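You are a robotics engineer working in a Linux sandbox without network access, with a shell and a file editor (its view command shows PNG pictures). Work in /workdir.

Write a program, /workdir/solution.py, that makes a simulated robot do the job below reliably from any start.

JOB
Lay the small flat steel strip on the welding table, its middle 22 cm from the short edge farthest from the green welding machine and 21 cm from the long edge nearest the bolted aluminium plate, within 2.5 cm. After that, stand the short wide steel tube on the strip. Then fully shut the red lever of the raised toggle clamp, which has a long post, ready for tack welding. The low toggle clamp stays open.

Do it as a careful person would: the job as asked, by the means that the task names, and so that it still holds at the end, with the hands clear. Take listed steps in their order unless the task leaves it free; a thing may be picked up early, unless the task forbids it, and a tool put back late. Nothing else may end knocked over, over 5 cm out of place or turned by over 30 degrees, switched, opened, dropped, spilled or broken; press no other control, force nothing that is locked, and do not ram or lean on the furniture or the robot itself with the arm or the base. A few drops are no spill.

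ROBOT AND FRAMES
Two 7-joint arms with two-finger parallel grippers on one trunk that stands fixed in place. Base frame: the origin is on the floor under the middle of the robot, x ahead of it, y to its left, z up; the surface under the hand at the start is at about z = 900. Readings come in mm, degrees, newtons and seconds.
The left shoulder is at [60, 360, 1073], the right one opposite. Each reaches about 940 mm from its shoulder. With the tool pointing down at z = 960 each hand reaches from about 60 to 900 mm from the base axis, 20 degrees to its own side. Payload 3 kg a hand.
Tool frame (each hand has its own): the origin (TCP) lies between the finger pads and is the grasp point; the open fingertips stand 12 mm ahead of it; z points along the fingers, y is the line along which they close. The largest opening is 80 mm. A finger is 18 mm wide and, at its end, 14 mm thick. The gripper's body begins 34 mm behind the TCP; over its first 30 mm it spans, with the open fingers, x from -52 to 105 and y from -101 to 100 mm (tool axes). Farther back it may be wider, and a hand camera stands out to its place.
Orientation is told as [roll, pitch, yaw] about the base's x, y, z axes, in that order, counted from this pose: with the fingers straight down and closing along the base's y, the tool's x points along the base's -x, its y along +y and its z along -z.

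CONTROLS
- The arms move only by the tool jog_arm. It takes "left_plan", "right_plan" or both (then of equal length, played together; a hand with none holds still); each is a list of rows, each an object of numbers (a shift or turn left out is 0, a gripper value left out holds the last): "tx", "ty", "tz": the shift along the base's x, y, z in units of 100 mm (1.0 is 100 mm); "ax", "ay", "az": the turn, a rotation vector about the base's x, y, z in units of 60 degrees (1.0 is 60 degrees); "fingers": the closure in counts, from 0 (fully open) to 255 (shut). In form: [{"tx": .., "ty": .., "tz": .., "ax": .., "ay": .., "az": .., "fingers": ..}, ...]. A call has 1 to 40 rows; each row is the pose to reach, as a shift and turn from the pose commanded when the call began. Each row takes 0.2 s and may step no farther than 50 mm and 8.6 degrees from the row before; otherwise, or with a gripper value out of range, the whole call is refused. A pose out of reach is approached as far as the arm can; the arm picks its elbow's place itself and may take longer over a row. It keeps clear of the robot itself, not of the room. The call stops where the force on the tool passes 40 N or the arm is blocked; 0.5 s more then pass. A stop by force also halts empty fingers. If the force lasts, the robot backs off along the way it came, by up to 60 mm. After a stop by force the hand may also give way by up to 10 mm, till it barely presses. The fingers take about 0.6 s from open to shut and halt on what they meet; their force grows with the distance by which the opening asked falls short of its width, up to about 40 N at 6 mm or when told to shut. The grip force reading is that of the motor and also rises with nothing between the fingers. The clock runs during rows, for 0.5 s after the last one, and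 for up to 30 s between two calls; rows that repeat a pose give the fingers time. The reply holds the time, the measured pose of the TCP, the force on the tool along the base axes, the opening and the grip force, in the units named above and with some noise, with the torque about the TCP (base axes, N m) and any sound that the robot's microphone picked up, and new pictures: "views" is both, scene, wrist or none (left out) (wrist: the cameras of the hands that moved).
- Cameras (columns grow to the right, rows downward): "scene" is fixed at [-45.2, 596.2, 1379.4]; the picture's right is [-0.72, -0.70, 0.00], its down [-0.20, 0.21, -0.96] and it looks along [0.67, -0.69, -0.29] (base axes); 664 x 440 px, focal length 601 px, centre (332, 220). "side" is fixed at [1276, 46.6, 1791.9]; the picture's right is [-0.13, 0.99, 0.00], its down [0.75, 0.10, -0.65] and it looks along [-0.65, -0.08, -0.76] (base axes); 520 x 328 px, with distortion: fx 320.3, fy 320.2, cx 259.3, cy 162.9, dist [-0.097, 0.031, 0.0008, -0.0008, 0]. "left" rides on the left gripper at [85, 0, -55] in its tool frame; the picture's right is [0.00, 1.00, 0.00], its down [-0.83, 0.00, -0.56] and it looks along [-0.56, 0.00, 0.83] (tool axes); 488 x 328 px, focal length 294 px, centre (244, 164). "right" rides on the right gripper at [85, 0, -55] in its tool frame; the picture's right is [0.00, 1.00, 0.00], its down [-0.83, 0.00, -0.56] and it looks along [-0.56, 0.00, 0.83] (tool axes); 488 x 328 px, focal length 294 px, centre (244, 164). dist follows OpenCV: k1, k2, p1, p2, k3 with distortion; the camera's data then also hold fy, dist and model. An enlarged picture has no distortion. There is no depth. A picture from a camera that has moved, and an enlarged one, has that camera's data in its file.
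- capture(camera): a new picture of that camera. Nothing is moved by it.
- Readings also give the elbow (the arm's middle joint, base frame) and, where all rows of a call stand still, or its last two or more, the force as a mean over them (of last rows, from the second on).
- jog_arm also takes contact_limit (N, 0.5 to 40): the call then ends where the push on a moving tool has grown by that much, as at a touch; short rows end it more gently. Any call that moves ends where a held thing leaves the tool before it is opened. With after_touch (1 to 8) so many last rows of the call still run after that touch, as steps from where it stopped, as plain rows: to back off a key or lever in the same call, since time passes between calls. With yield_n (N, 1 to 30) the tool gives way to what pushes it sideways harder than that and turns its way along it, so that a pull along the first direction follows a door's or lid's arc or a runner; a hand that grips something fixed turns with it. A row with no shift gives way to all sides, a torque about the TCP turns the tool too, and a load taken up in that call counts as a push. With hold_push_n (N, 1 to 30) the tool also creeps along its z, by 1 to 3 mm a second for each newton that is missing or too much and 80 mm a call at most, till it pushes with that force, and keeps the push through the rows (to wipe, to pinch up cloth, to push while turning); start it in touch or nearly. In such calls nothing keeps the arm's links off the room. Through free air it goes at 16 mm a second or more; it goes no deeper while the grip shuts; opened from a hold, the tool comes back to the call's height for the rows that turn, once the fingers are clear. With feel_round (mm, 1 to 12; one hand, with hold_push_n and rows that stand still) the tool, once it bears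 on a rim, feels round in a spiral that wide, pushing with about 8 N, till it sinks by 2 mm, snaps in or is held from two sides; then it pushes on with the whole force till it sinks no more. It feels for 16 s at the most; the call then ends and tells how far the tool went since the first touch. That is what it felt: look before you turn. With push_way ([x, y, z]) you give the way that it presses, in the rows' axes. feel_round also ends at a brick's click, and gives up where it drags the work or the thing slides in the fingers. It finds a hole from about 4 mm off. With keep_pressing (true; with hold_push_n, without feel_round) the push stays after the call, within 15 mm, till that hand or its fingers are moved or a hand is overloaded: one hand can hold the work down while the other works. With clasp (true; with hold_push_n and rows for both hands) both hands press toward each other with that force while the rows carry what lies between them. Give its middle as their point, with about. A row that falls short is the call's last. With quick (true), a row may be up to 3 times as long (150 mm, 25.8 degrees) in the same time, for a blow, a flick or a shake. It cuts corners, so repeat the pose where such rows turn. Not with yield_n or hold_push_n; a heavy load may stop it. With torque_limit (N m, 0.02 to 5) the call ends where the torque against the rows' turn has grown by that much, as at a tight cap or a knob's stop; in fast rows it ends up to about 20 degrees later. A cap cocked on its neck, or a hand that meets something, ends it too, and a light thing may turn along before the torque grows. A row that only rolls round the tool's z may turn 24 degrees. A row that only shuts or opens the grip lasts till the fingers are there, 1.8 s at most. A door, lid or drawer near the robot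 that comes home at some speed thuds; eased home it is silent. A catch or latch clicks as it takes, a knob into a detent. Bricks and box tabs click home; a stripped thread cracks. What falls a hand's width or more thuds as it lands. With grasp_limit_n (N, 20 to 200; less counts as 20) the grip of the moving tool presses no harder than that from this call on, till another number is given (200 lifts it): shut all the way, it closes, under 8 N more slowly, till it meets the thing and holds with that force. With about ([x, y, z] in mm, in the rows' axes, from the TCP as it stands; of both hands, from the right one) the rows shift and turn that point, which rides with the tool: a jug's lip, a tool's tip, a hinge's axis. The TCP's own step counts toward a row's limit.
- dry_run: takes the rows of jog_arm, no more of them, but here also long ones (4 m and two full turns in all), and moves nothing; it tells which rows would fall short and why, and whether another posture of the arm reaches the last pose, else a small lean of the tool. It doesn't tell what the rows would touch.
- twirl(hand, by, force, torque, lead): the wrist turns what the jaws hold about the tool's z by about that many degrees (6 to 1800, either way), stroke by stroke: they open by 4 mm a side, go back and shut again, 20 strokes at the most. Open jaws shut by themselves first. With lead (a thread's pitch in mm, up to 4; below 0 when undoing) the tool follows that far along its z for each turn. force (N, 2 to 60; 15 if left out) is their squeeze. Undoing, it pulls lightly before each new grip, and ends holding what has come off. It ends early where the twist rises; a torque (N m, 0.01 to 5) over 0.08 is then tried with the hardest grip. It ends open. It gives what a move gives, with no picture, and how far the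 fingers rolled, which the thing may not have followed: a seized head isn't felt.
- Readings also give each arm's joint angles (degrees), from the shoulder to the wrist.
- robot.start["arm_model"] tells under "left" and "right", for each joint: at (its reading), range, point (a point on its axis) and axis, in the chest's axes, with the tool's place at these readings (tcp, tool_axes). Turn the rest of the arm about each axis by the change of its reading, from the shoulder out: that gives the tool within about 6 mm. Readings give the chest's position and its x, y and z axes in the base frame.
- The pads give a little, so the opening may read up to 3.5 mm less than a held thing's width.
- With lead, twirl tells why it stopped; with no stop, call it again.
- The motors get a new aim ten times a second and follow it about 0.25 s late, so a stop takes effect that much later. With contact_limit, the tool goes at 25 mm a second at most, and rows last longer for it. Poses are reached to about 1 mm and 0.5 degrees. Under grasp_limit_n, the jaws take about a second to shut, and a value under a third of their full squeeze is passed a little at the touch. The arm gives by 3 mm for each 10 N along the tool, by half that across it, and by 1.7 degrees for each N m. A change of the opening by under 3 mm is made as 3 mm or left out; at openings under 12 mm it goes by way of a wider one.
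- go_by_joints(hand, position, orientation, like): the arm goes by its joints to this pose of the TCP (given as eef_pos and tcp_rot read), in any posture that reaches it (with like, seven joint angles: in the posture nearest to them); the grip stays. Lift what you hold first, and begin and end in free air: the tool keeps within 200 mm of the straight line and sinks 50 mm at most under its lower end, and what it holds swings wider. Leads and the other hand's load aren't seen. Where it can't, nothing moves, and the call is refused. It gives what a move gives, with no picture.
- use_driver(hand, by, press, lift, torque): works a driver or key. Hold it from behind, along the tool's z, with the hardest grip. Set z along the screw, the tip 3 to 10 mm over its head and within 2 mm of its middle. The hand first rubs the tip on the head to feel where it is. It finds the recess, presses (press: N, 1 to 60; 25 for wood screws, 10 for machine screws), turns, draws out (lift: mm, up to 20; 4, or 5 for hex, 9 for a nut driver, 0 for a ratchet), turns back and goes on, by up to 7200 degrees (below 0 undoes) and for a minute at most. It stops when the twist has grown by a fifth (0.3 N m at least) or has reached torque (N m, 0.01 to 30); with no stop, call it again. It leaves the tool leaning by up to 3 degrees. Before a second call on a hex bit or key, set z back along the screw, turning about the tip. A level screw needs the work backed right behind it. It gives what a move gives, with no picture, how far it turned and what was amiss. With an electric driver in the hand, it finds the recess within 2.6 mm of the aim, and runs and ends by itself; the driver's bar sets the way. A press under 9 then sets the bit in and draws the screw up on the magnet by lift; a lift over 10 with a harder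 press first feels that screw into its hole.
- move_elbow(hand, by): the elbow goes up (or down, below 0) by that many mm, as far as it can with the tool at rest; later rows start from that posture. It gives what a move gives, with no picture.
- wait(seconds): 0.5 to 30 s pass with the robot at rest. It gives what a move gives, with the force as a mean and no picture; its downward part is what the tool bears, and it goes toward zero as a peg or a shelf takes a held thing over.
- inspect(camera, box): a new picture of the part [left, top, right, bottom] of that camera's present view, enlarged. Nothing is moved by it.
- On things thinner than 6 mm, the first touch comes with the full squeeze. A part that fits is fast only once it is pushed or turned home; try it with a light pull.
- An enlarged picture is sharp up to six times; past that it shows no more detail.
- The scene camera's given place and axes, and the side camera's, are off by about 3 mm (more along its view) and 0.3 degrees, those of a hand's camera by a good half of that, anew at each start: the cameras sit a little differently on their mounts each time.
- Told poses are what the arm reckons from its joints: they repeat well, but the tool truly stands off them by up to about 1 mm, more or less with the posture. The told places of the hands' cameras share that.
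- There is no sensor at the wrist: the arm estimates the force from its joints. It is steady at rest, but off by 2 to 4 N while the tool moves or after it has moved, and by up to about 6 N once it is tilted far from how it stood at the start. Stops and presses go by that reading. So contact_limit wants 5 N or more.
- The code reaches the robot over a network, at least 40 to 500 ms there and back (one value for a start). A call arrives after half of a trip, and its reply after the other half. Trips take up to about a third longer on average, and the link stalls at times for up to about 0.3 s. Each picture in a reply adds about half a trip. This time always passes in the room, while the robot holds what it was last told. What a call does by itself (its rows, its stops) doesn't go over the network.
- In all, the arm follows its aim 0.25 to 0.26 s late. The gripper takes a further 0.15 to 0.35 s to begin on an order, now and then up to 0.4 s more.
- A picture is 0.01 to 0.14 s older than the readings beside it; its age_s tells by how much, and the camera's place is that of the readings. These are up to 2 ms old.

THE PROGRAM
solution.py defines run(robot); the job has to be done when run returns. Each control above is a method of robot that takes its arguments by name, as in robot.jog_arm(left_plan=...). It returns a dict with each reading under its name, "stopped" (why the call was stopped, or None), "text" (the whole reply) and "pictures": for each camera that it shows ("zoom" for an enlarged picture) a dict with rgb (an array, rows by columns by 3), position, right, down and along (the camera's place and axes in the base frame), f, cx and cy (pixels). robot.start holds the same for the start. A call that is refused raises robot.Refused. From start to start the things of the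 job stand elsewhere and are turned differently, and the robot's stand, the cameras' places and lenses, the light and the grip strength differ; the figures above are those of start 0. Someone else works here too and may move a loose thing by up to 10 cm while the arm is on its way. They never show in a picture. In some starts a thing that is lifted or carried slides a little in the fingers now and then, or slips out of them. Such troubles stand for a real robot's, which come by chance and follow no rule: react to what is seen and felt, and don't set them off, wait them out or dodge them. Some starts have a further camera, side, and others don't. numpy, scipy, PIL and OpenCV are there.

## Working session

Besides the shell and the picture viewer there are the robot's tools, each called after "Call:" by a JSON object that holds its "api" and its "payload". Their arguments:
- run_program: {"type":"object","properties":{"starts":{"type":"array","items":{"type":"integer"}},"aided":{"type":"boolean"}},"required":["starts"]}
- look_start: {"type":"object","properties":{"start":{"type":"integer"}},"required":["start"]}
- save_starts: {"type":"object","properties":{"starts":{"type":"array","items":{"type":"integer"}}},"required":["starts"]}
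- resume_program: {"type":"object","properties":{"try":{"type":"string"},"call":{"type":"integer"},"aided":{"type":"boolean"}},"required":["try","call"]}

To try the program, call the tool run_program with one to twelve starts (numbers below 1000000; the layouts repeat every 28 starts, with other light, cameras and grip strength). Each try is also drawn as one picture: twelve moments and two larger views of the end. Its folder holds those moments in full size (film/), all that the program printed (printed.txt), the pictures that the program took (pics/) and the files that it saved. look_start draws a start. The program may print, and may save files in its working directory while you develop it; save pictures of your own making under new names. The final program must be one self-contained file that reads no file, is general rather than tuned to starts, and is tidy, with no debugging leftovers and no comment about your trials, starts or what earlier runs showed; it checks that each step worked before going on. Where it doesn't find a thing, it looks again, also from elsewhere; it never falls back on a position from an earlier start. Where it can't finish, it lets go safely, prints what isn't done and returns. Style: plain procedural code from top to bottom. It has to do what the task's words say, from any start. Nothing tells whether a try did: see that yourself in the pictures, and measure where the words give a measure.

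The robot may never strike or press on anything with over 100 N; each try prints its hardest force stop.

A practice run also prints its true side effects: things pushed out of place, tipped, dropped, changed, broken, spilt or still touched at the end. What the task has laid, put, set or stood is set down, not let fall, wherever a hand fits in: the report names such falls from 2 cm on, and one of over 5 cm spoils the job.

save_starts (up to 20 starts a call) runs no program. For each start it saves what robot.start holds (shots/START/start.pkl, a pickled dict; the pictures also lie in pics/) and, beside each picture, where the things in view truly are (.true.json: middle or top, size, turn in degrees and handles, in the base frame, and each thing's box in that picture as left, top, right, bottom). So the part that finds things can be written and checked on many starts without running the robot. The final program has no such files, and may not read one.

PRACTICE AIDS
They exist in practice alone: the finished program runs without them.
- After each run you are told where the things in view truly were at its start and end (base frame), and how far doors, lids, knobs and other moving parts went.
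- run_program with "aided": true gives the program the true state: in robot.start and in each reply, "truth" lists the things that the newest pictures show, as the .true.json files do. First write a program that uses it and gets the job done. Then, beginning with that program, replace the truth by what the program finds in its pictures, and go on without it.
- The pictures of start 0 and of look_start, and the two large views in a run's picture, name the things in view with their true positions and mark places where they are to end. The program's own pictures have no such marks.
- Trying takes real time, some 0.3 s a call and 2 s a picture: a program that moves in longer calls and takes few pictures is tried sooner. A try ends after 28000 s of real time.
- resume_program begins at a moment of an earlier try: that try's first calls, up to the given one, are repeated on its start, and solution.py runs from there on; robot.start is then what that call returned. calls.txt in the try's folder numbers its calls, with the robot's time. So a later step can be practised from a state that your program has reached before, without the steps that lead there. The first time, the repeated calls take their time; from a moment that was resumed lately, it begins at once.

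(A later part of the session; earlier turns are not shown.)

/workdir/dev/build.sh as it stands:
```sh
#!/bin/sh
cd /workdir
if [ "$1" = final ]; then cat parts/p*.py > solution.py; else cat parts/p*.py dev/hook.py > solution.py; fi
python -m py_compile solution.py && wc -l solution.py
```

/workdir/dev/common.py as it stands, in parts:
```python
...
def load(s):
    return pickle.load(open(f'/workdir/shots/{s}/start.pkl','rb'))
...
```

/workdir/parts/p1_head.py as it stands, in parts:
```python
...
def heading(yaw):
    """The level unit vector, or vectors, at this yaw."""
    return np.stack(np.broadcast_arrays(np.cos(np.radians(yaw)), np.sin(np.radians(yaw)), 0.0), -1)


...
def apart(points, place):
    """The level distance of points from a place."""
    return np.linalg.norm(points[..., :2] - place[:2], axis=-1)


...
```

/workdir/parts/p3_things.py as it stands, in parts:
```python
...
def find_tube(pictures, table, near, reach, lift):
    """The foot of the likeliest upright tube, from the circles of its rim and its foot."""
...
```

View /workdir/view/a.png

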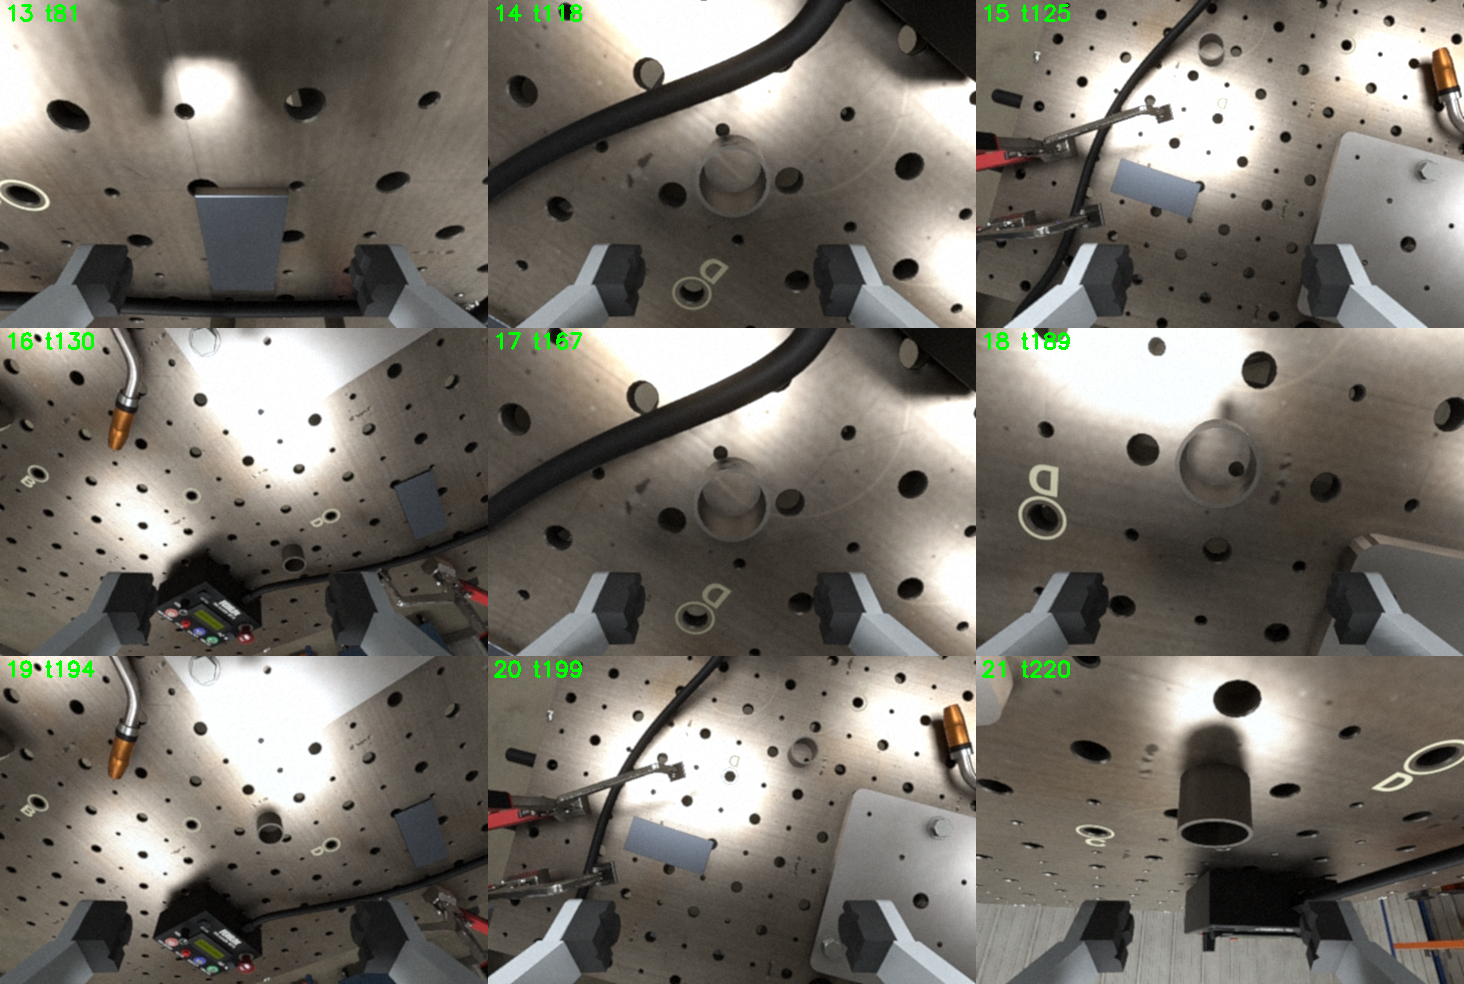

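```bash
cd /workdir/dev; cat > t23.py <<'EOF'
import sys,glob,pickle,re,numpy as np
sys.path.insert(0,'/workdir')
src=''.join(open(f).read() for f in sorted(glob.glob('/workdir/parts/p*.py')))
exec(src)
from multiprocessing import Pool
def one(d):
    D=pickle.load(open(d+'/log.pkl','rb')); job=D['job']; out=[]
    log=open(d+'/log.txt').read().splitlines()
    ev=[(int(m[1]),m[2],m[3]) for l in log for m in [re.match(r'\[(\d+)\] spot (tube) n=(\d+) ',l)] if m]
    pos=[(int(m[1]),np.array(m[2].split(),float)) for l in log for m in [re.match(r'\[(\d+)\] spot tube n=\d+ \[(.*?)\]',l)] if m]
    for t,_,n in ev:
        if n!='1': continue
        p=min(D['pics'],key=lambda p:abs(p['time']-t))
        at=min([q for q in pos if q[0]>=t],key=lambda q:q[0])[1]
        lift=at[2]-job['table']['z']
        r=find_tube([p],job['table'],at,8,lift)
        fs=[]
        for a in range(0,360,45):
            q=at+60*heading(a)
            fs.append(max(find_tube([p],job['table'],q,30,l)['score'] for l in (0.,6.)))
        out.append((d[-14:],t,float(r['score']),float(apart(r['at'],at)),float(max(fs))))
    return out
ds=sorted(glob.glob('/workdir/runs/01[67]_*')+glob.glob('/workdir/runs/020_*'))
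with Pool(4) as P: R=sum(P.map(one,ds),[])
R.sort(key=lambda r:r[2])
for r in R[:10]: print(r)
print(len(R),np.round(sorted(r[4] for r in R)[-15:],2))
EOF
python t23.py
```

```text
('020_start24397', 167, 0.0, 138.59292911256324, 0.09685187290112178)
('020_start24397', 118, 0.4403542478879293, 0.0, 0.43148815631866455)
('020_start24397', 189, 0.4554283618927002, 0.0, 0.24954927464326224)
('020_start65964', 116, 0.6986046830813091, 0.0, 0.30057236552238464)
('020_start45182', 180, 0.7447045544783275, 0.0, 0.24133702119191489)
('uns/016_start7', 201, 0.7581468423207601, 0.0, 0.4609450697898865)
('020_start14007', 182, 0.7612130045890808, 0.0, 0.3397122770547867)
('uns/016_start7', 160, 0.7705145080884298, 0.0, 0.4937579234441122)
('020_start14007', 121, 0.8067130049069723, 0.0, 0.41071017583211267)
('020_start14007', 267, 0.8166825771331787, 0.9999999999999983, 0.353636642297109)
78 [0.42 0.42 0.42 0.43 0.43 0.44 0.46 0.46 0.47 0.49 0.56 0.57 0.6  0.61
 0.66]
```

```bash
cd /workdir/runs; ls -d 0* | wc -l; ls 0*/log.txt | wc -l; grep -l "held thing" 0*/log.txt 0*/printed.txt 0*/calls.txt 2>/dev/null; grep -H -E "carry False|grasp False" 0*/log.txt | cut -c1-160; ls 020_start45182; sed -n 1,3p 020_start45182/calls.txt | cut -c1-200
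```

```text
77
55
014_start17/log.txt
017_start8599/log.txt
020_start45182/log.txt
010_start0/printed.txt
014_start17/log.txt:[76] carry False gap 38.4 at [ 646.8 -170.1  925.8   86.8   16.3]
017_start8599/log.txt:[75] carry False gap 35.5 at [ 625.8 -160.7  924.9   82.2   11.4]
018_start11/log.txt:[128] carry False gap 69.9 at [ 672.9 -121.7  940.6   76.7   30.9]
019_start11/log.txt:[129] carry False gap 70.5 at [ 673.5 -121.6  941.2   73.1   30.9]
019_start23/log.txt:[124] carry False gap 69.8 at [616.3 -40.7 939.1  37.8  30.5]
019_start3/log.txt:[122] carry False gap 70.3 at [ 596.9 -116.4  939.6   65.9   31.4]
020_start45182/log.txt:[69] carry False gap 39.5 at [ 500.4 -204.9  925.1   98.7   13.6]
calls.txt
film
film.png
log.pkl
log.txt
pics
printed.txt
solution.py
1 2.1 s jog_arm
2 3.6 s jog_arm
3 3.6 s capture
```

```bash
cd /workdir; cat dev/inject.py; grep -h "choose_transfer" runs/01[5679]_*/log.txt runs/020_*/log.txt | awk '{print $3,$4}' | sort | uniq -c
```

```text
# ======== development: corrupt beliefs to exercise the recovery paths
_sv, _ar, _mv0 = survey, arrange, move
def survey(job):
    _sv(job)
    job['strip0'] = s = job['strip']['at']; _J['mode'] = mode = 'B'
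    if mode == 'A':
        job['strip'] = dict(job['strip'], at=s + [50, -50, 0]); job['tube'] = dict(job['tube'], at=job['tube']['at'] + [-60, -50, 0])
    if mode == 'C':
        job['strip'] = dict(job['strip'], at=strip_goal(job))
def arrange(job):
    _ar(job)
    if _J['mode'] == 'A':
        look_for(job, 'tube'); look_for(job, 'strip')
def move(job, hand, ways, **k):
    r = _mv0(job, hand, ways, **k)
    if _J.get('mode') == 'B' and 30 < opening(job, hand) < 40 and not _J.get('dropped'):
        p = pose_of(job, hand)
        if apart(p, strip_goal(job)) < 150:
            _J['dropped'] = 1
            g = strip_goal(job) + ([27, -20, 0] if abs(job['strip0'][0] - 557) < 5 else [-30, 10, 0] if abs(job['strip0'][0] - 717) < 5 else [0, -64, 0])
            _mv0(job, hand, [np.r_[g[:2], p[2] + 3, p[3:]]]); set_opening(job, hand, 70); job['reply']['stopped'] = 'the held thing left the tool'
    return r
      1 left goal=150,0
      2 left goal=150,150
      2 left goal=80,0
      6 right goal=150,0
     71 right goal=5,0
     16 right rest=False
      2 right rest=True
```

```bash
cd /workdir/runs; grep -n -B3 -A3 "held thing" 010_start0/printed.txt | cut -c1-220; grep -H "held thing" 014_start17/log.txt 017_start8599/log.txt | cut -c1-220
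```

```text
5-[66] spot strip n=1 [604.2 -48.7 900.3] yaw 90.7 score 0.89
6-[73] move right to [604.4 -70.7 908.7  90.7  21. ] err [ 0.2 -0.7  6.3 -0.1 -0. ] F [0.4, 1.2, 1.2] gap 71.9 touch 6 stopped in row 8 (right hand): the force on the tool changed
7-[76] grasp True gap 49.3 at [604.8 -71.4 916.8  90.6  21.4] clr [32. 37. 42. 42. 27. 30. 34.]
8:[81] move right to [641.3 -22.8 926.8  78.8  21. ] err [-0.1  1.2  0.7  0.2  0.1] F [-0.8, -1.2, 0.2] gap 20.6 touch None stopped in row 3 (right hand): the held thing left the tool;
9-[81] carry False gap 20.6 at [641.2 -21.6 927.5  79.   21.1]
10-[83] move right to [641.2 -21.6 909.7  79.   21.1] err [-0.3 -0.2 11.3  0.   0. ] F [-1.0, -0.8, 2.4] gap 0.0 touch 6 stopped in row 4 (right hand): the force on the tool changed
11-[88] spot strip n=1 [636.6 -11.5 900.3] yaw 83.5 score 0.89
014_start17/log.txt:[76] move right to [ 647.3 -170.3  925.1   86.6   16.2] err [-0.5  0.2  0.7  0.2  0.1] F [0.2, 1.7, 0.5] gap 38.4 touch None stopped in row 4 (right hand): the held thing left the tool;
017_start8599/log.txt:[75] move right to [ 625.8 -160.9  924.6   82.3   11.1] err [ 0.   0.2  0.3 -0.1  0.3] F [1.1, 0.5, 0.8] gap 35.5 touch None stopped in row 6 (right hand): the held thing left the tool;
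```

```bash
cd /workdir; dev/build.sh final; grep -n -i -E "open\(|pickle|truth|debug|print\(|start [0-9]|trial run|TODO" solution.py; tail -20 solution.py; md5sum solution.py; python - <<'EOF'
import random
r=random.Random(2612)
L=list(range(28)); r.shuffle(L)
S=[l+28*r.randrange(5000,35000) for l in L]
print(S[:8]);print(S[8:18]);print(S[18:]);print(L)
EOF
```

```text
1094 solution.py
1077:        print('The clamp is shut, but the strip and the tube were not both seen under it.')
1079:        print('The low clamp is no longer fully open.')
1092:        print(f'Stopped, because {trouble}. Not done: {", ".join(steps[job["done"]:])}.')
        raise RuntimeError("the raised clamp's lever did not come down to its stop")
    if not (still_there(job, 'strip', pictures) and still_there(job, 'tube', pictures)):
        print('The clamp is shut, but the strip and the tube were not both seen under it.')
    if fit_clamp(pictures, job['clamps'][1])['lever'] > job['clamps'][1]['lever'] + 7:
        print('The low clamp is no longer fully open.')


def run(robot):
    job = {'robot': robot, 'reply': robot.start, 'done': 0,
           'arms': {hand: read_arm(robot.start, hand) for hand in REST}, 'yaw': dict.fromkeys(REST, 0.0),
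           'errors': dict.fromkeys(REST, np.zeros(6)), 'field': None, 'strip': None, 'tube': None}
    try:
        survey(job)
        arrange(job)
        shut_clamp(job)
    except (RuntimeError, robot.Refused) as trouble:
        steps = ['lay the strip', 'stand the tube on it', 'shut the raised clamp']
        print(f'Stopped, because {trouble}. Not done: {", ".join(steps[job["done"]:])}.')
    for hand, pose in REST.items():
        travel(job, hand, pose)
c623fd0bc36b34f582c07bdd065a345a  solution.py
[629878, 385697, 727772, 479377, 211414, 187494, 901199, 192586]
[382517, 327822, 875449, 958644, 558060, 794460, 523454, 294627, 459787, 445755]
[181114, 328676, 331311, 176795, 175088, 481103, 566776, 540105, 894397, 238173]
[18, 25, 24, 17, 14, 6, 19, 2, 9, 26, 1, 8, 20, 16, 22, 11, 27, 23, 10, 12, 15, 3, 4, 7, 0, 13, 21, 5]
```

Call:
{"api": "run_program", "payload": {"starts": [629878,385697,727772,479377,211414,187494,901199,192586]}}

```text
start 629878: the program ran to its end; ended at 228 s after 97 calls; force stops 0; side effects: none; picture: runs/021_start629878/film.png
truly, at the start (base frame, mm): steel coupon middle [426.0, -151.0, 903.0], turned -180.0 degrees; welding table rear corner top [550.0, -210.0, 900.0], turned 90.0 degrees; tube offcut middle [865.0, -57.0, 915.0], turned 116.0 degrees; raised bench clamp lever middle [456.0, 6.0, 1080.0], turned to 0.7 degrees (shut 118.0, open 0.0); raised bench clamp pad middle [528.0, -134.0, 1074.0], turned to -0.0 degrees (shut -25.0, open 35.0); low bench clamp lever middle [561.0, 0.0, 1033.0], turned to 0.3 degrees (shut 104.0, open 0.0); raised bench clamp arm middle [488.0, -56.0, 1049.0], turned to 0.5 degrees (shut 0.0, open 43.0); low bench clamp pad middle [641.0, -151.0,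 988.0], turned to -0.0 degrees (shut -25.0, open 35.0); raised bench clamp middle [438.0, 41.0, 935.0], turned 117.0 degrees; low bench clamp arm middle [598.0, -70.0, 986.0], turned to 0.1 degrees (shut 0.0, open 28.0); low bench clamp middle [539.0, 40.0, 911.0], turned 118.0 degrees; black pointer cone middle [397.0, -315.0, 928.0], turned 90.0 degrees; long stop pin middle [615.0, 89.0, 873.0], turned -90.0 degrees; long stop pin middle [513.0, 89.0, 873.0], turned -90.0 degrees
truly, at the end (base frame, mm): steel coupon middle [546.0, -150.0, 903.0], turned 174.0 degrees; welding table rear corner top [550.0, -210.0, 900.0], turned 90.0 degrees; tube offcut middle [546.0, -151.0, 921.0], turned -154.0 degrees; raised bench clamp lever middle [437.0, 44.0, 1012.0], turned to 118.2 degrees (shut 118.0, open 0.0); black pointer cone middle [397.0, -315.0, 928.0], turned 90.0 degrees
truly, parts that move: raised bench clamp lever turns from 118 (shut) to 0 (open) degrees: 0.7 at the start, 0.7 to 118.2 on the way, 118.2 at the end; raised bench clamp pad turns from -25 (shut) to 35 (open) degrees: -0 at the start, -0 to -0 on the way, 0 at the end; low bench clamp lever turns from 104 (shut) to 0 (open) degrees: 0.3 at the start, 0.3 to 0.3 on the way, 0.3 at the end; raised bench clamp arm turns from 0 (shut) to 43 (open) degrees: 0.5 at the start, 0.5 to 42.4 on the way, 42.3 at the end; low bench clamp pad turns from -25 (shut) to 35 (open) degrees: -0 at the start, -0 to -0 on the way, -0 at the end; low bench clamp arm turns from 0 (shut) to 28 (open) degrees: 0.1 at the start, 0.1 to 0.1 on the way, 0.1 at the end; emergency stop button slides from 0 (shut) to 5 (open) mm: 0 at the start, 0 to 0 on the way, 0 at the end; torch trigger turns from 0 (shut)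 to 9 (open) degrees: -0 at the start, -0 to -0 on the way, -0 at the end

start 385697: the program ran to its end; ended at 210 s after 92 calls; force stops 0; side effects: none; picture: runs/021_start385697/film.png
truly, at the start (base frame, mm): steel coupon middle [699.0, 16.0, 903.0], turned -180.0 degrees; welding table rear corner top [650.0, -60.0, 900.0], turned 90.0 degrees; tube offcut middle [913.0, -177.0, 915.0], turned -1.0 degrees; raised bench clamp lever middle [556.0, 157.0, 1080.0], turned to 0.7 degrees (shut 118.0, open 0.0); raised bench clamp pad middle [628.0, 16.0, 1074.0], turned to -0.0 degrees (shut -25.0, open 35.0); raised bench clamp arm middle [588.0, 94.0, 1049.0], turned to 0.5 degrees (shut 0.0, open 43.0); low bench clamp lever middle [661.0, 150.0, 1033.0], turned to 0.3 degrees (shut 104.0, open 0.0); black pointer cone middle [497.0, -162.0, 928.0], turned 90.0 degrees; low bench clamp pad middle [741.0, -1.0, 988.0], turned to -0.0 degrees (shut -25.0, open 35.0); raised bench clamp middle [538.0, 191.0, 935.0], turned 117.0 degrees; low bench clamp arm middle [698.0, 80.0, 986.0], turned to 0.1 degrees (shut 0.0, open 28.0); low bench clamp middle [639.0, 190.0, 911.0], turned 118.0 degrees; long stop pin middle [613.0, 239.0, 873.0], turned -90.0 degrees
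truly, at the end (base frame, mm): steel coupon middle [647.0, -1.0, 903.0], turned 166.0 degrees; welding table rear corner top [650.0, -60.0, 900.0], turned 90.0 degrees; tube offcut middle [648.0, 0.0, 921.0], turned 49.0 degrees; raised bench clamp lever middle [536.0, 194.0, 1012.0], turned to 118.2 degrees (shut 118.0, open 0.0)
truly, parts that move: raised bench clamp lever turns from 118 (shut) to 0 (open) degrees: 0.7 at the start, 0.7 to 118.2 on the way, 118.2 at the end; raised bench clamp pad turns from -25 (shut) to 35 (open) degrees: -0 at the start, -0 to -0 on the way, 0 at the end; raised bench clamp arm turns from 0 (shut) to 43 (open) degrees: 0.5 at the start, 0.5 to 42.4 on the way, 42.3 at the end; low bench clamp lever turns from 104 (shut) to 0 (open) degrees: 0.3 at the start, 0.3 to 0.3 on the way, 0.3 at the end; low bench clamp pad turns from -25 (shut) to 35 (open) degrees: -0 at the start, -0 to -0 on the way, -0 at the end; low bench clamp arm turns from 0 (shut) to 28 (open) degrees: 0.1 at the start, 0.1 to 0.1 on the way, 0.1 at the end; emergency stop button slides from 0 (shut) to 5 (open) mm: 0 at the start, 0 to 0 on the way, 0 at the end; torch trigger turns from 0 (shut) to 9 (open) degrees: -0 at the start, -0 to -0 on the way, -0 at the end

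start 727772: the program ran to its end; ended at 234 s after 95 calls; force stops 0; side effects: none; picture: runs/021_start727772/film.png
truly, at the start (base frame, mm): steel coupon middle [456.0, -193.0, 903.0], turned -180.0 degrees; welding table rear corner top [500.0, -160.0, 900.0], turned 90.0 degrees; tube offcut middle [790.0, 42.0, 915.0], turned 7.0 degrees; raised bench clamp lever middle [406.0, 57.0, 1080.0], turned to 0.7 degrees (shut 118.0, open 0.0); raised bench clamp pad middle [478.0, -84.0, 1074.0], turned to -0.0 degrees (shut -25.0, open 35.0); low bench clamp lever middle [511.0, 50.0, 1033.0], turned to 0.3 degrees (shut 104.0, open 0.0); raised bench clamp arm middle [438.0, -6.0, 1049.0], turned to 0.5 degrees (shut 0.0, open 43.0); low bench clamp pad middle [591.0, -101.0, 988.0], turned to -0.0 degrees (shut -25.0, open 35.0); raised bench clamp middle [388.0, 91.0, 935.0], turned 117.0 degrees; low bench clamp arm middle [548.0, -20.0, 986.0], turned to 0.1 degrees (shut 0.0, open 28.0); low bench clamp middle [489.0, 90.0, 911.0], turned 118.0 degrees; pendant power switch middle [838.0, -186.0, 964.0], turned to 12.0 degrees (shut -12.0, open 12.0); voltage trim knob middle [878.0, -186.0, 971.0], turned to -0.0 degrees (shut -90.0, open 90.0); long stop pin middle [463.0, 139.0, 873.0], turned -90.0 degrees; emergency stop button middle [838.0, -71.0, 979.0], slid to 0.0 (shut 0.0, open 5.0); long stop pin middle [565.0, 139.0, 873.0], turned -90.0 degrees
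truly, at the end (base frame, mm): steel coupon middle [497.0, -101.0, 903.0], turned 176.0 degrees; welding table rear corner top [500.0, -160.0, 900.0], turned 90.0 degrees; tube offcut middle [499.0, -99.0, 921.0], turned 95.0 degrees; raised bench clamp lever middle [386.0, 94.0, 1012.0], turned to 118.2 degrees (shut 118.0, open 0.0); black pointer cone middle [347.0, -288.0, 928.0], turned 90.0 degrees
truly, parts that move: raised bench clamp lever turns from 118 (shut) to 0 (open) degrees: 0.7 at the start, 0.7 to 118.2 on the way, 118.2 at the end; raised bench clamp pad turns from -25 (shut) to 35 (open) degrees: -0 at the start, -0 to -0 on the way, 0 at the end; low bench clamp lever turns from 104 (shut) to 0 (open) degrees: 0.3 at the start, 0.3 to 0.3 on the way, 0.3 at the end; raised bench clamp arm turns from 0 (shut) to 43 (open) degrees: 0.5 at the start, 0.5 to 42.4 on the way, 42.3 at the end; low bench clamp pad turns from -25 (shut) to 35 (open) degrees: -0 at the start, -0 to -0 on the way, -0 at the end; low bench clamp arm turns from 0 (shut) to 28 (open) degrees: 0.1 at the start, 0.1 to 0.1 on the way, 0.1 at the end; pendant power switch turns from -12 (shut) to 12 (open) degrees: 12 at the start, 12 to 12 on the way, 12 at the end; voltage trim knob turns from -90 (shut) to 90 (open) degrees: -0 at the start, -0 to -0 on the way, -0 at the end

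start 479377: the program ran to its end; ended at 227 s after 95 calls; force stops 0; side effects: none; picture: runs/021_start479377/film.png
truly, at the start (base frame, mm): steel coupon middle [702.0, -128.0, 903.0], turned -180.0 degrees; welding table rear corner top [650.0, -160.0, 900.0], turned 90.0 degrees; tube offcut middle [814.0, 20.0, 915.0], turned -96.0 degrees; raised bench clamp lever middle [556.0, 57.0, 1080.0], turned to 0.7 degrees (shut 118.0, open 0.0); raised bench clamp pad middle [628.0, -84.0, 1074.0], turned to -0.0 degrees (shut -25.0, open 35.0); raised bench clamp arm middle [588.0, -6.0, 1049.0], turned to 0.5 degrees (shut 0.0, open 43.0); low bench clamp pad middle [741.0, -101.0, 988.0], turned to -0.0 degrees (shut -25.0, open 35.0); low bench clamp arm middle [698.0, -20.0, 986.0], turned to 0.1 degrees (shut 0.0, open 28.0); low bench clamp lever middle [661.0, 50.0, 1033.0], turned to 0.3 degrees (shut 104.0, open 0.0); black pointer cone middle [497.0, -265.0, 928.0], turned 90.0 degrees; raised bench clamp middle [538.0, 91.0, 935.0], turned 117.0 degrees; low bench clamp middle [639.0, 90.0, 911.0], turned 118.0 degrees
truly, at the end (base frame, mm): steel coupon middle [647.0, -101.0, 903.0], turned 172.0 degrees; welding table rear corner top [650.0, -160.0, 900.0], turned 90.0 degrees; tube offcut middle [646.0, -103.0, 921.0], turned -110.0 degrees; raised bench clamp lever middle [536.0, 94.0, 1012.0], turned to 118.2 degrees (shut 118.0, open 0.0); black pointer cone middle [497.0, -265.0, 928.0], turned 90.0 degrees
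truly, parts that move: raised bench clamp lever turns from 118 (shut) to 0 (open) degrees: 0.7 at the start, 0.7 to 118.2 on the way, 118.2 at the end; raised bench clamp pad turns from -25 (shut) to 35 (open) degrees: -0 at the start, -0 to -0 on the way, 0 at the end; raised bench clamp arm turns from 0 (shut) to 43 (open) degrees: 0.5 at the start, 0.5 to 42.4 on the way, 42.3 at the end; low bench clamp pad turns from -25 (shut) to 35 (open) degrees: -0 at the start, -0 to -0 on the way, -0 at the end; low bench clamp arm turns from 0 (shut) to 28 (open) degrees: 0.1 at the start, 0.1 to 0.1 on the way, 0.1 at the end; low bench clamp lever turns from 104 (shut) to 0 (open) degrees: 0.3 at the start, 0.3 to 0.3 on the way, 0.3 at the end; emergency stop button slides from 0 (shut) to 5 (open) mm: 0 at the start, 0 to 0 on the way, 0 at the end; torch trigger turns from 0 (shut) to 9 (open) degrees: -0 at the start, -0 to -0 on the way, -0 at the end

start 211414: the program ran to its end; ended at 172 s after 75 calls; force stops 0; side effects: none; picture: runs/021_start211414/film.png
truly, at the start (base frame, mm): steel coupon middle [747.0, -127.0, 903.0], turned -180.0 degrees; welding table rear corner top [600.0, -160.0, 900.0], turned 90.0 degrees; tube offcut middle [786.0, -248.0, 915.0], turned 60.0 degrees; raised bench clamp lever middle [506.0, 56.0, 1080.0], turned to 0.7 degrees (shut 118.0, open 0.0); raised bench clamp pad middle [578.0, -84.0, 1074.0], turned to -0.0 degrees (shut -25.0, open 35.0); raised bench clamp arm middle [538.0, -6.0, 1049.0], turned to 0.5 degrees (shut 0.0, open 43.0); low bench clamp lever middle [611.0, 50.0, 1033.0], turned to 0.3 degrees (shut 104.0, open 0.0); low bench clamp pad middle [691.0, -101.0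, 988.0], turned to -0.0 degrees (shut -25.0, open 35.0); black pointer cone middle [447.0, -250.0, 928.0], turned 90.0 degrees; raised bench clamp middle [488.0, 91.0, 935.0], turned 117.0 degrees; low bench clamp arm middle [648.0, -20.0, 986.0], turned to 0.1 degrees (shut 0.0, open 28.0); low bench clamp middle [589.0, 90.0, 911.0], turned 118.0 degrees
truly, at the end (base frame, mm): steel coupon middle [596.0, -101.0, 903.0], turned 175.0 degrees; welding table rear corner top [600.0, -160.0, 900.0], turned 90.0 degrees; tube offcut middle [596.0, -103.0, 921.0], turned 112.0 degrees; raised bench clamp lever middle [486.0, 94.0, 1012.0], turned to 118.2 degrees (shut 118.0, open 0.0); black pointer cone middle [447.0, -250.0, 928.0], turned 90.0 degrees
truly, parts that move: raised bench clamp lever turns from 118 (shut) to 0 (open) degrees: 0.7 at the start, 0.7 to 118.2 on the way, 118.2 at the end; raised bench clamp pad turns from -25 (shut) to 35 (open) degrees: -0 at the start, -0 to -0 on the way, 0 at the end; raised bench clamp arm turns from 0 (shut) to 43 (open) degrees: 0.5 at the start, 0.5 to 42.4 on the way, 42.3 at the end; low bench clamp lever turns from 104 (shut) to 0 (open) degrees: 0.3 at the start, 0.3 to 0.3 on the way, 0.3 at the end; low bench clamp pad turns from -25 (shut) to 35 (open) degrees: -0 at the start, -0 to -0 on the way, -0 at the end; low bench clamp arm turns from 0 (shut) to 28 (open) degrees: 0.1 at the start, 0.1 to 0.1 on the way, 0.1 at the end; emergency stop button slides from 0 (shut) to 5 (open) mm: 0 at the start, 0 to 0 on the way, 0 at the end; torch trigger turns from 0 (shut) to 9 (open) degrees: -0 at the start, -0 to -0 on the way, -0 at the end

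start 187494: the program ran to its end; ended at 160 s after 77 calls; force stops 0; side effects: none; picture: runs/021_start187494/film.png
truly, at the start (base frame, mm): steel coupon middle [650.0, -48.0, 903.0], turned 180.0 degrees; welding table rear corner top [650.0, -60.0, 900.0], turned 90.0 degrees; tube offcut middle [852.0, -98.0, 915.0], turned -38.0 degrees; raised bench clamp lever middle [556.0, 156.0, 1080.0], turned to 0.7 degrees (shut 118.0, open 0.0); raised bench clamp pad middle [628.0, 16.0, 1074.0], turned to -0.0 degrees (shut -25.0, open 35.0); low bench clamp lever middle [661.0, 150.0, 1033.0], turned to 0.3 degrees (shut 104.0, open 0.0); raised bench clamp arm middle [588.0, 94.0, 1049.0], turned to 0.5 degrees (shut 0.0, open 43.0); raised bench clamp middle [538.0, 191.0, 935.0], turned 117.0 degrees; low bench clamp middle [639.0, 190.0, 911.0], turned 118.0 degrees; black pointer cone middle [473.0, -272.0, 928.0], turned 90.0 degrees; low bench clamp arm middle [698.0, 80.0, 986.0], turned to 0.1 degrees (shut 0.0, open 28.0); long stop pin middle [613.0, 239.0, 873.0], turned -90.0 degrees; low bench clamp pad middle [741.0, -1.0, 988.0], turned to -0.0 degrees (shut -25.0, open 35.0); long stop pin middle [715.0, 239.0, 873.0], turned -90.0 degrees
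truly, at the end (base frame, mm): steel coupon middle [646.0, 0.0, 903.0], turned 172.0 degrees; welding table rear corner top [650.0, -60.0, 900.0], turned 90.0 degrees; tube offcut middle [646.0, -1.0, 921.0], turned -30.0 degrees; raised bench clamp lever middle [536.0, 194.0, 1012.0], turned to 118.2 degrees (shut 118.0, open 0.0); black pointer cone middle [473.0, -272.0, 928.0], turned 90.0 degrees
truly, parts that move: raised bench clamp lever turns from 118 (shut) to 0 (open) degrees: 0.7 at the start, 0.7 to 118.2 on the way, 118.2 at the end; raised bench clamp pad turns from -25 (shut) to 35 (open) degrees: -0 at the start, -0 to -0 on the way, 0 at the end; low bench clamp lever turns from 104 (shut) to 0 (open) degrees: 0.3 at the start, 0.3 to 0.3 on the way, 0.3 at the end; raised bench clamp arm turns from 0 (shut) to 43 (open) degrees: 0.5 at the start, 0.5 to 42.4 on the way, 42.3 at the end; low bench clamp arm turns from 0 (shut) to 28 (open) degrees: 0.1 at the start, 0.1 to 0.1 on the way, 0.1 at the end; low bench clamp pad turns from -25 (shut) to 35 (open) degrees: -0 at the start, -0 to -0 on the way, -0 at the end; emergency stop button slides from 0 (shut) to 5 (open) mm: 0 at the start, 0 to 0 on the way, 0 at the end; torch trigger turns from 0 (shut) to 9 (open) degrees: -0 at the start, -0 to -0 on the way, -0 at the end

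start 901199: the program ran to its end; ended at 184 s after 79 calls; force stops 0; side effects: none; picture: runs/021_start901199/film.png
truly, at the start (base frame, mm): steel coupon middle [680.0, -111.0, 903.0], turned -180.0 degrees; welding table rear corner top [650.0, -60.0, 900.0], turned 90.0 degrees; tube offcut middle [865.0, -234.0, 915.0], turned -85.0 degrees; raised bench clamp lever middle [556.0, 156.0, 1080.0], turned to 0.7 degrees (shut 118.0, open 0.0); raised bench clamp pad middle [628.0, 16.0, 1074.0], turned to -0.0 degrees (shut -25.0, open 35.0); raised bench clamp arm middle [588.0, 94.0, 1049.0], turned to 0.5 degrees (shut 0.0, open 43.0); black pointer cone middle [497.0, -165.0, 928.0], turned 90.0 degrees; low bench clamp lever middle [661.0, 150.0, 1033.0], turned to 0.3 degrees (shut 104.0, open 0.0); raised bench clamp middle [538.0, 191.0, 935.0], turned 117.0 degrees; low bench clamp pad middle [741.0, -1.0, 988.0], turned to -0.0 degrees (shut -25.0, open 35.0); low bench clamp arm middle [698.0, 80.0, 986.0], turned to 0.1 degrees (shut 0.0, open 28.0); low bench clamp middle [639.0, 190.0, 911.0], turned 118.0 degrees
truly, at the end (base frame, mm): steel coupon middle [647.0, 0.0, 903.0], turned 176.0 degrees; welding table rear corner top [650.0, -60.0, 900.0], turned 90.0 degrees; tube offcut middle [648.0, -1.0, 921.0], turned -86.0 degrees; raised bench clamp lever middle [536.0, 194.0, 1012.0], turned to 118.2 degrees (shut 118.0, open 0.0)
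truly, parts that move: raised bench clamp lever turns from 118 (shut) to 0 (open) degrees: 0.7 at the start, 0.7 to 118.2 on the way, 118.2 at the end; raised bench clamp pad turns from -25 (shut) to 35 (open) degrees: -0 at the start, -0 to -0 on the way, 0 at the end; raised bench clamp arm turns from 0 (shut) to 43 (open) degrees: 0.5 at the start, 0.5 to 42.4 on the way, 42.3 at the end; low bench clamp lever turns from 104 (shut) to 0 (open) degrees: 0.3 at the start, 0.3 to 0.3 on the way, 0.3 at the end; low bench clamp pad turns from -25 (shut) to 35 (open) degrees: -0 at the start, -0 to -0 on the way, -0 at the end; low bench clamp arm turns from 0 (shut) to 28 (open) degrees: 0.1 at the start, 0.1 to 0.1 on the way, 0.1 at the end; emergency stop button slides from 0 (shut) to 5 (open) mm: 0 at the start, 0 to 0 on the way, 0 at the end; torch trigger turns from 0 (shut) to 9 (open) degrees: -0 at the start, -0 to -0 on the way, -0 at the end

start 192586: the program ran to its end; ended at 173 s after 77 calls; force stops 0; side effects: none; picture: runs/021_start192586/film.png
truly, at the start (base frame, mm): steel coupon middle [543.0, -43.0, 903.0], turned 180.0 degrees; welding table rear corner top [600.0, -110.0, 900.0], turned 90.0 degrees; tube offcut middle [972.0, -307.0, 915.0], turned 100.0 degrees; raised bench clamp lever middle [506.0, 106.0, 1080.0], turned to 0.7 degrees (shut 118.0, open 0.0); raised bench clamp pad middle [578.0, -34.0, 1074.0], turned to -0.0 degrees (shut -25.0, open 35.0); low bench clamp lever middle [611.0, 100.0, 1033.0], turned to 0.3 degrees (shut 104.0, open 0.0); raised bench clamp arm middle [538.0, 44.0, 1049.0], turned to 0.5 degrees (shut 0.0, open 43.0); raised bench clamp middle [488.0, 141.0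, 935.0], turned 117.0 degrees; low bench clamp arm middle [648.0, 30.0, 986.0], turned to 0.1 degrees (shut 0.0, open 28.0); low bench clamp middle [589.0, 140.0, 911.0], turned 118.0 degrees; low bench clamp pad middle [691.0, -51.0, 988.0], turned to -0.0 degrees (shut -25.0, open 35.0); black pointer cone middle [447.0, -337.0, 928.0], turned 90.0 degrees; long stop pin middle [563.0, 189.0, 873.0], turned -90.0 degrees; long stop pin middle [665.0, 189.0, 873.0], turned -90.0 degrees
truly, at the end (base frame, mm): steel coupon middle [596.0, -50.0, 903.0], turned 170.0 degrees; welding table rear corner top [600.0, -110.0, 900.0], turned 90.0 degrees; tube offcut middle [597.0, -50.0, 921.0], turned 170.0 degrees; raised bench clamp lever middle [486.0, 144.0, 1012.0], turned to 118.2 degrees (shut 118.0, open 0.0); black pointer cone middle [447.0, -337.0, 928.0], turned 90.0 degrees
truly, parts that move: raised bench clamp lever turns from 118 (shut) to 0 (open) degrees: 0.7 at the start, 0.7 to 118.2 on the way, 118.2 at the end; raised bench clamp pad turns from -25 (shut) to 35 (open) degrees: -0 at the start, -0 to -0 on the way, 0 at the end; low bench clamp lever turns from 104 (shut) to 0 (open) degrees: 0.3 at the start, 0.3 to 0.3 on the way, 0.3 at the end; raised bench clamp arm turns from 0 (shut) to 43 (open) degrees: 0.5 at the start, 0.5 to 42.4 on the way, 42.3 at the end; low bench clamp arm turns from 0 (shut) to 28 (open) degrees: 0.1 at the start, 0.1 to 0.1 on the way, 0.1 at the end; low bench clamp pad turns from -25 (shut) to 35 (open) degrees: -0 at the start, -0 to -0 on the way, -0 at the end; emergency stop button slides from 0 (shut) to 5 (open) mm: 0 at the start, 0 to 0 on the way, 0 at the end; torch trigger turns from 0 (shut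) to 9 (open) degrees: -0 at the start, -0 to -0 on the way, -0 at the end
```

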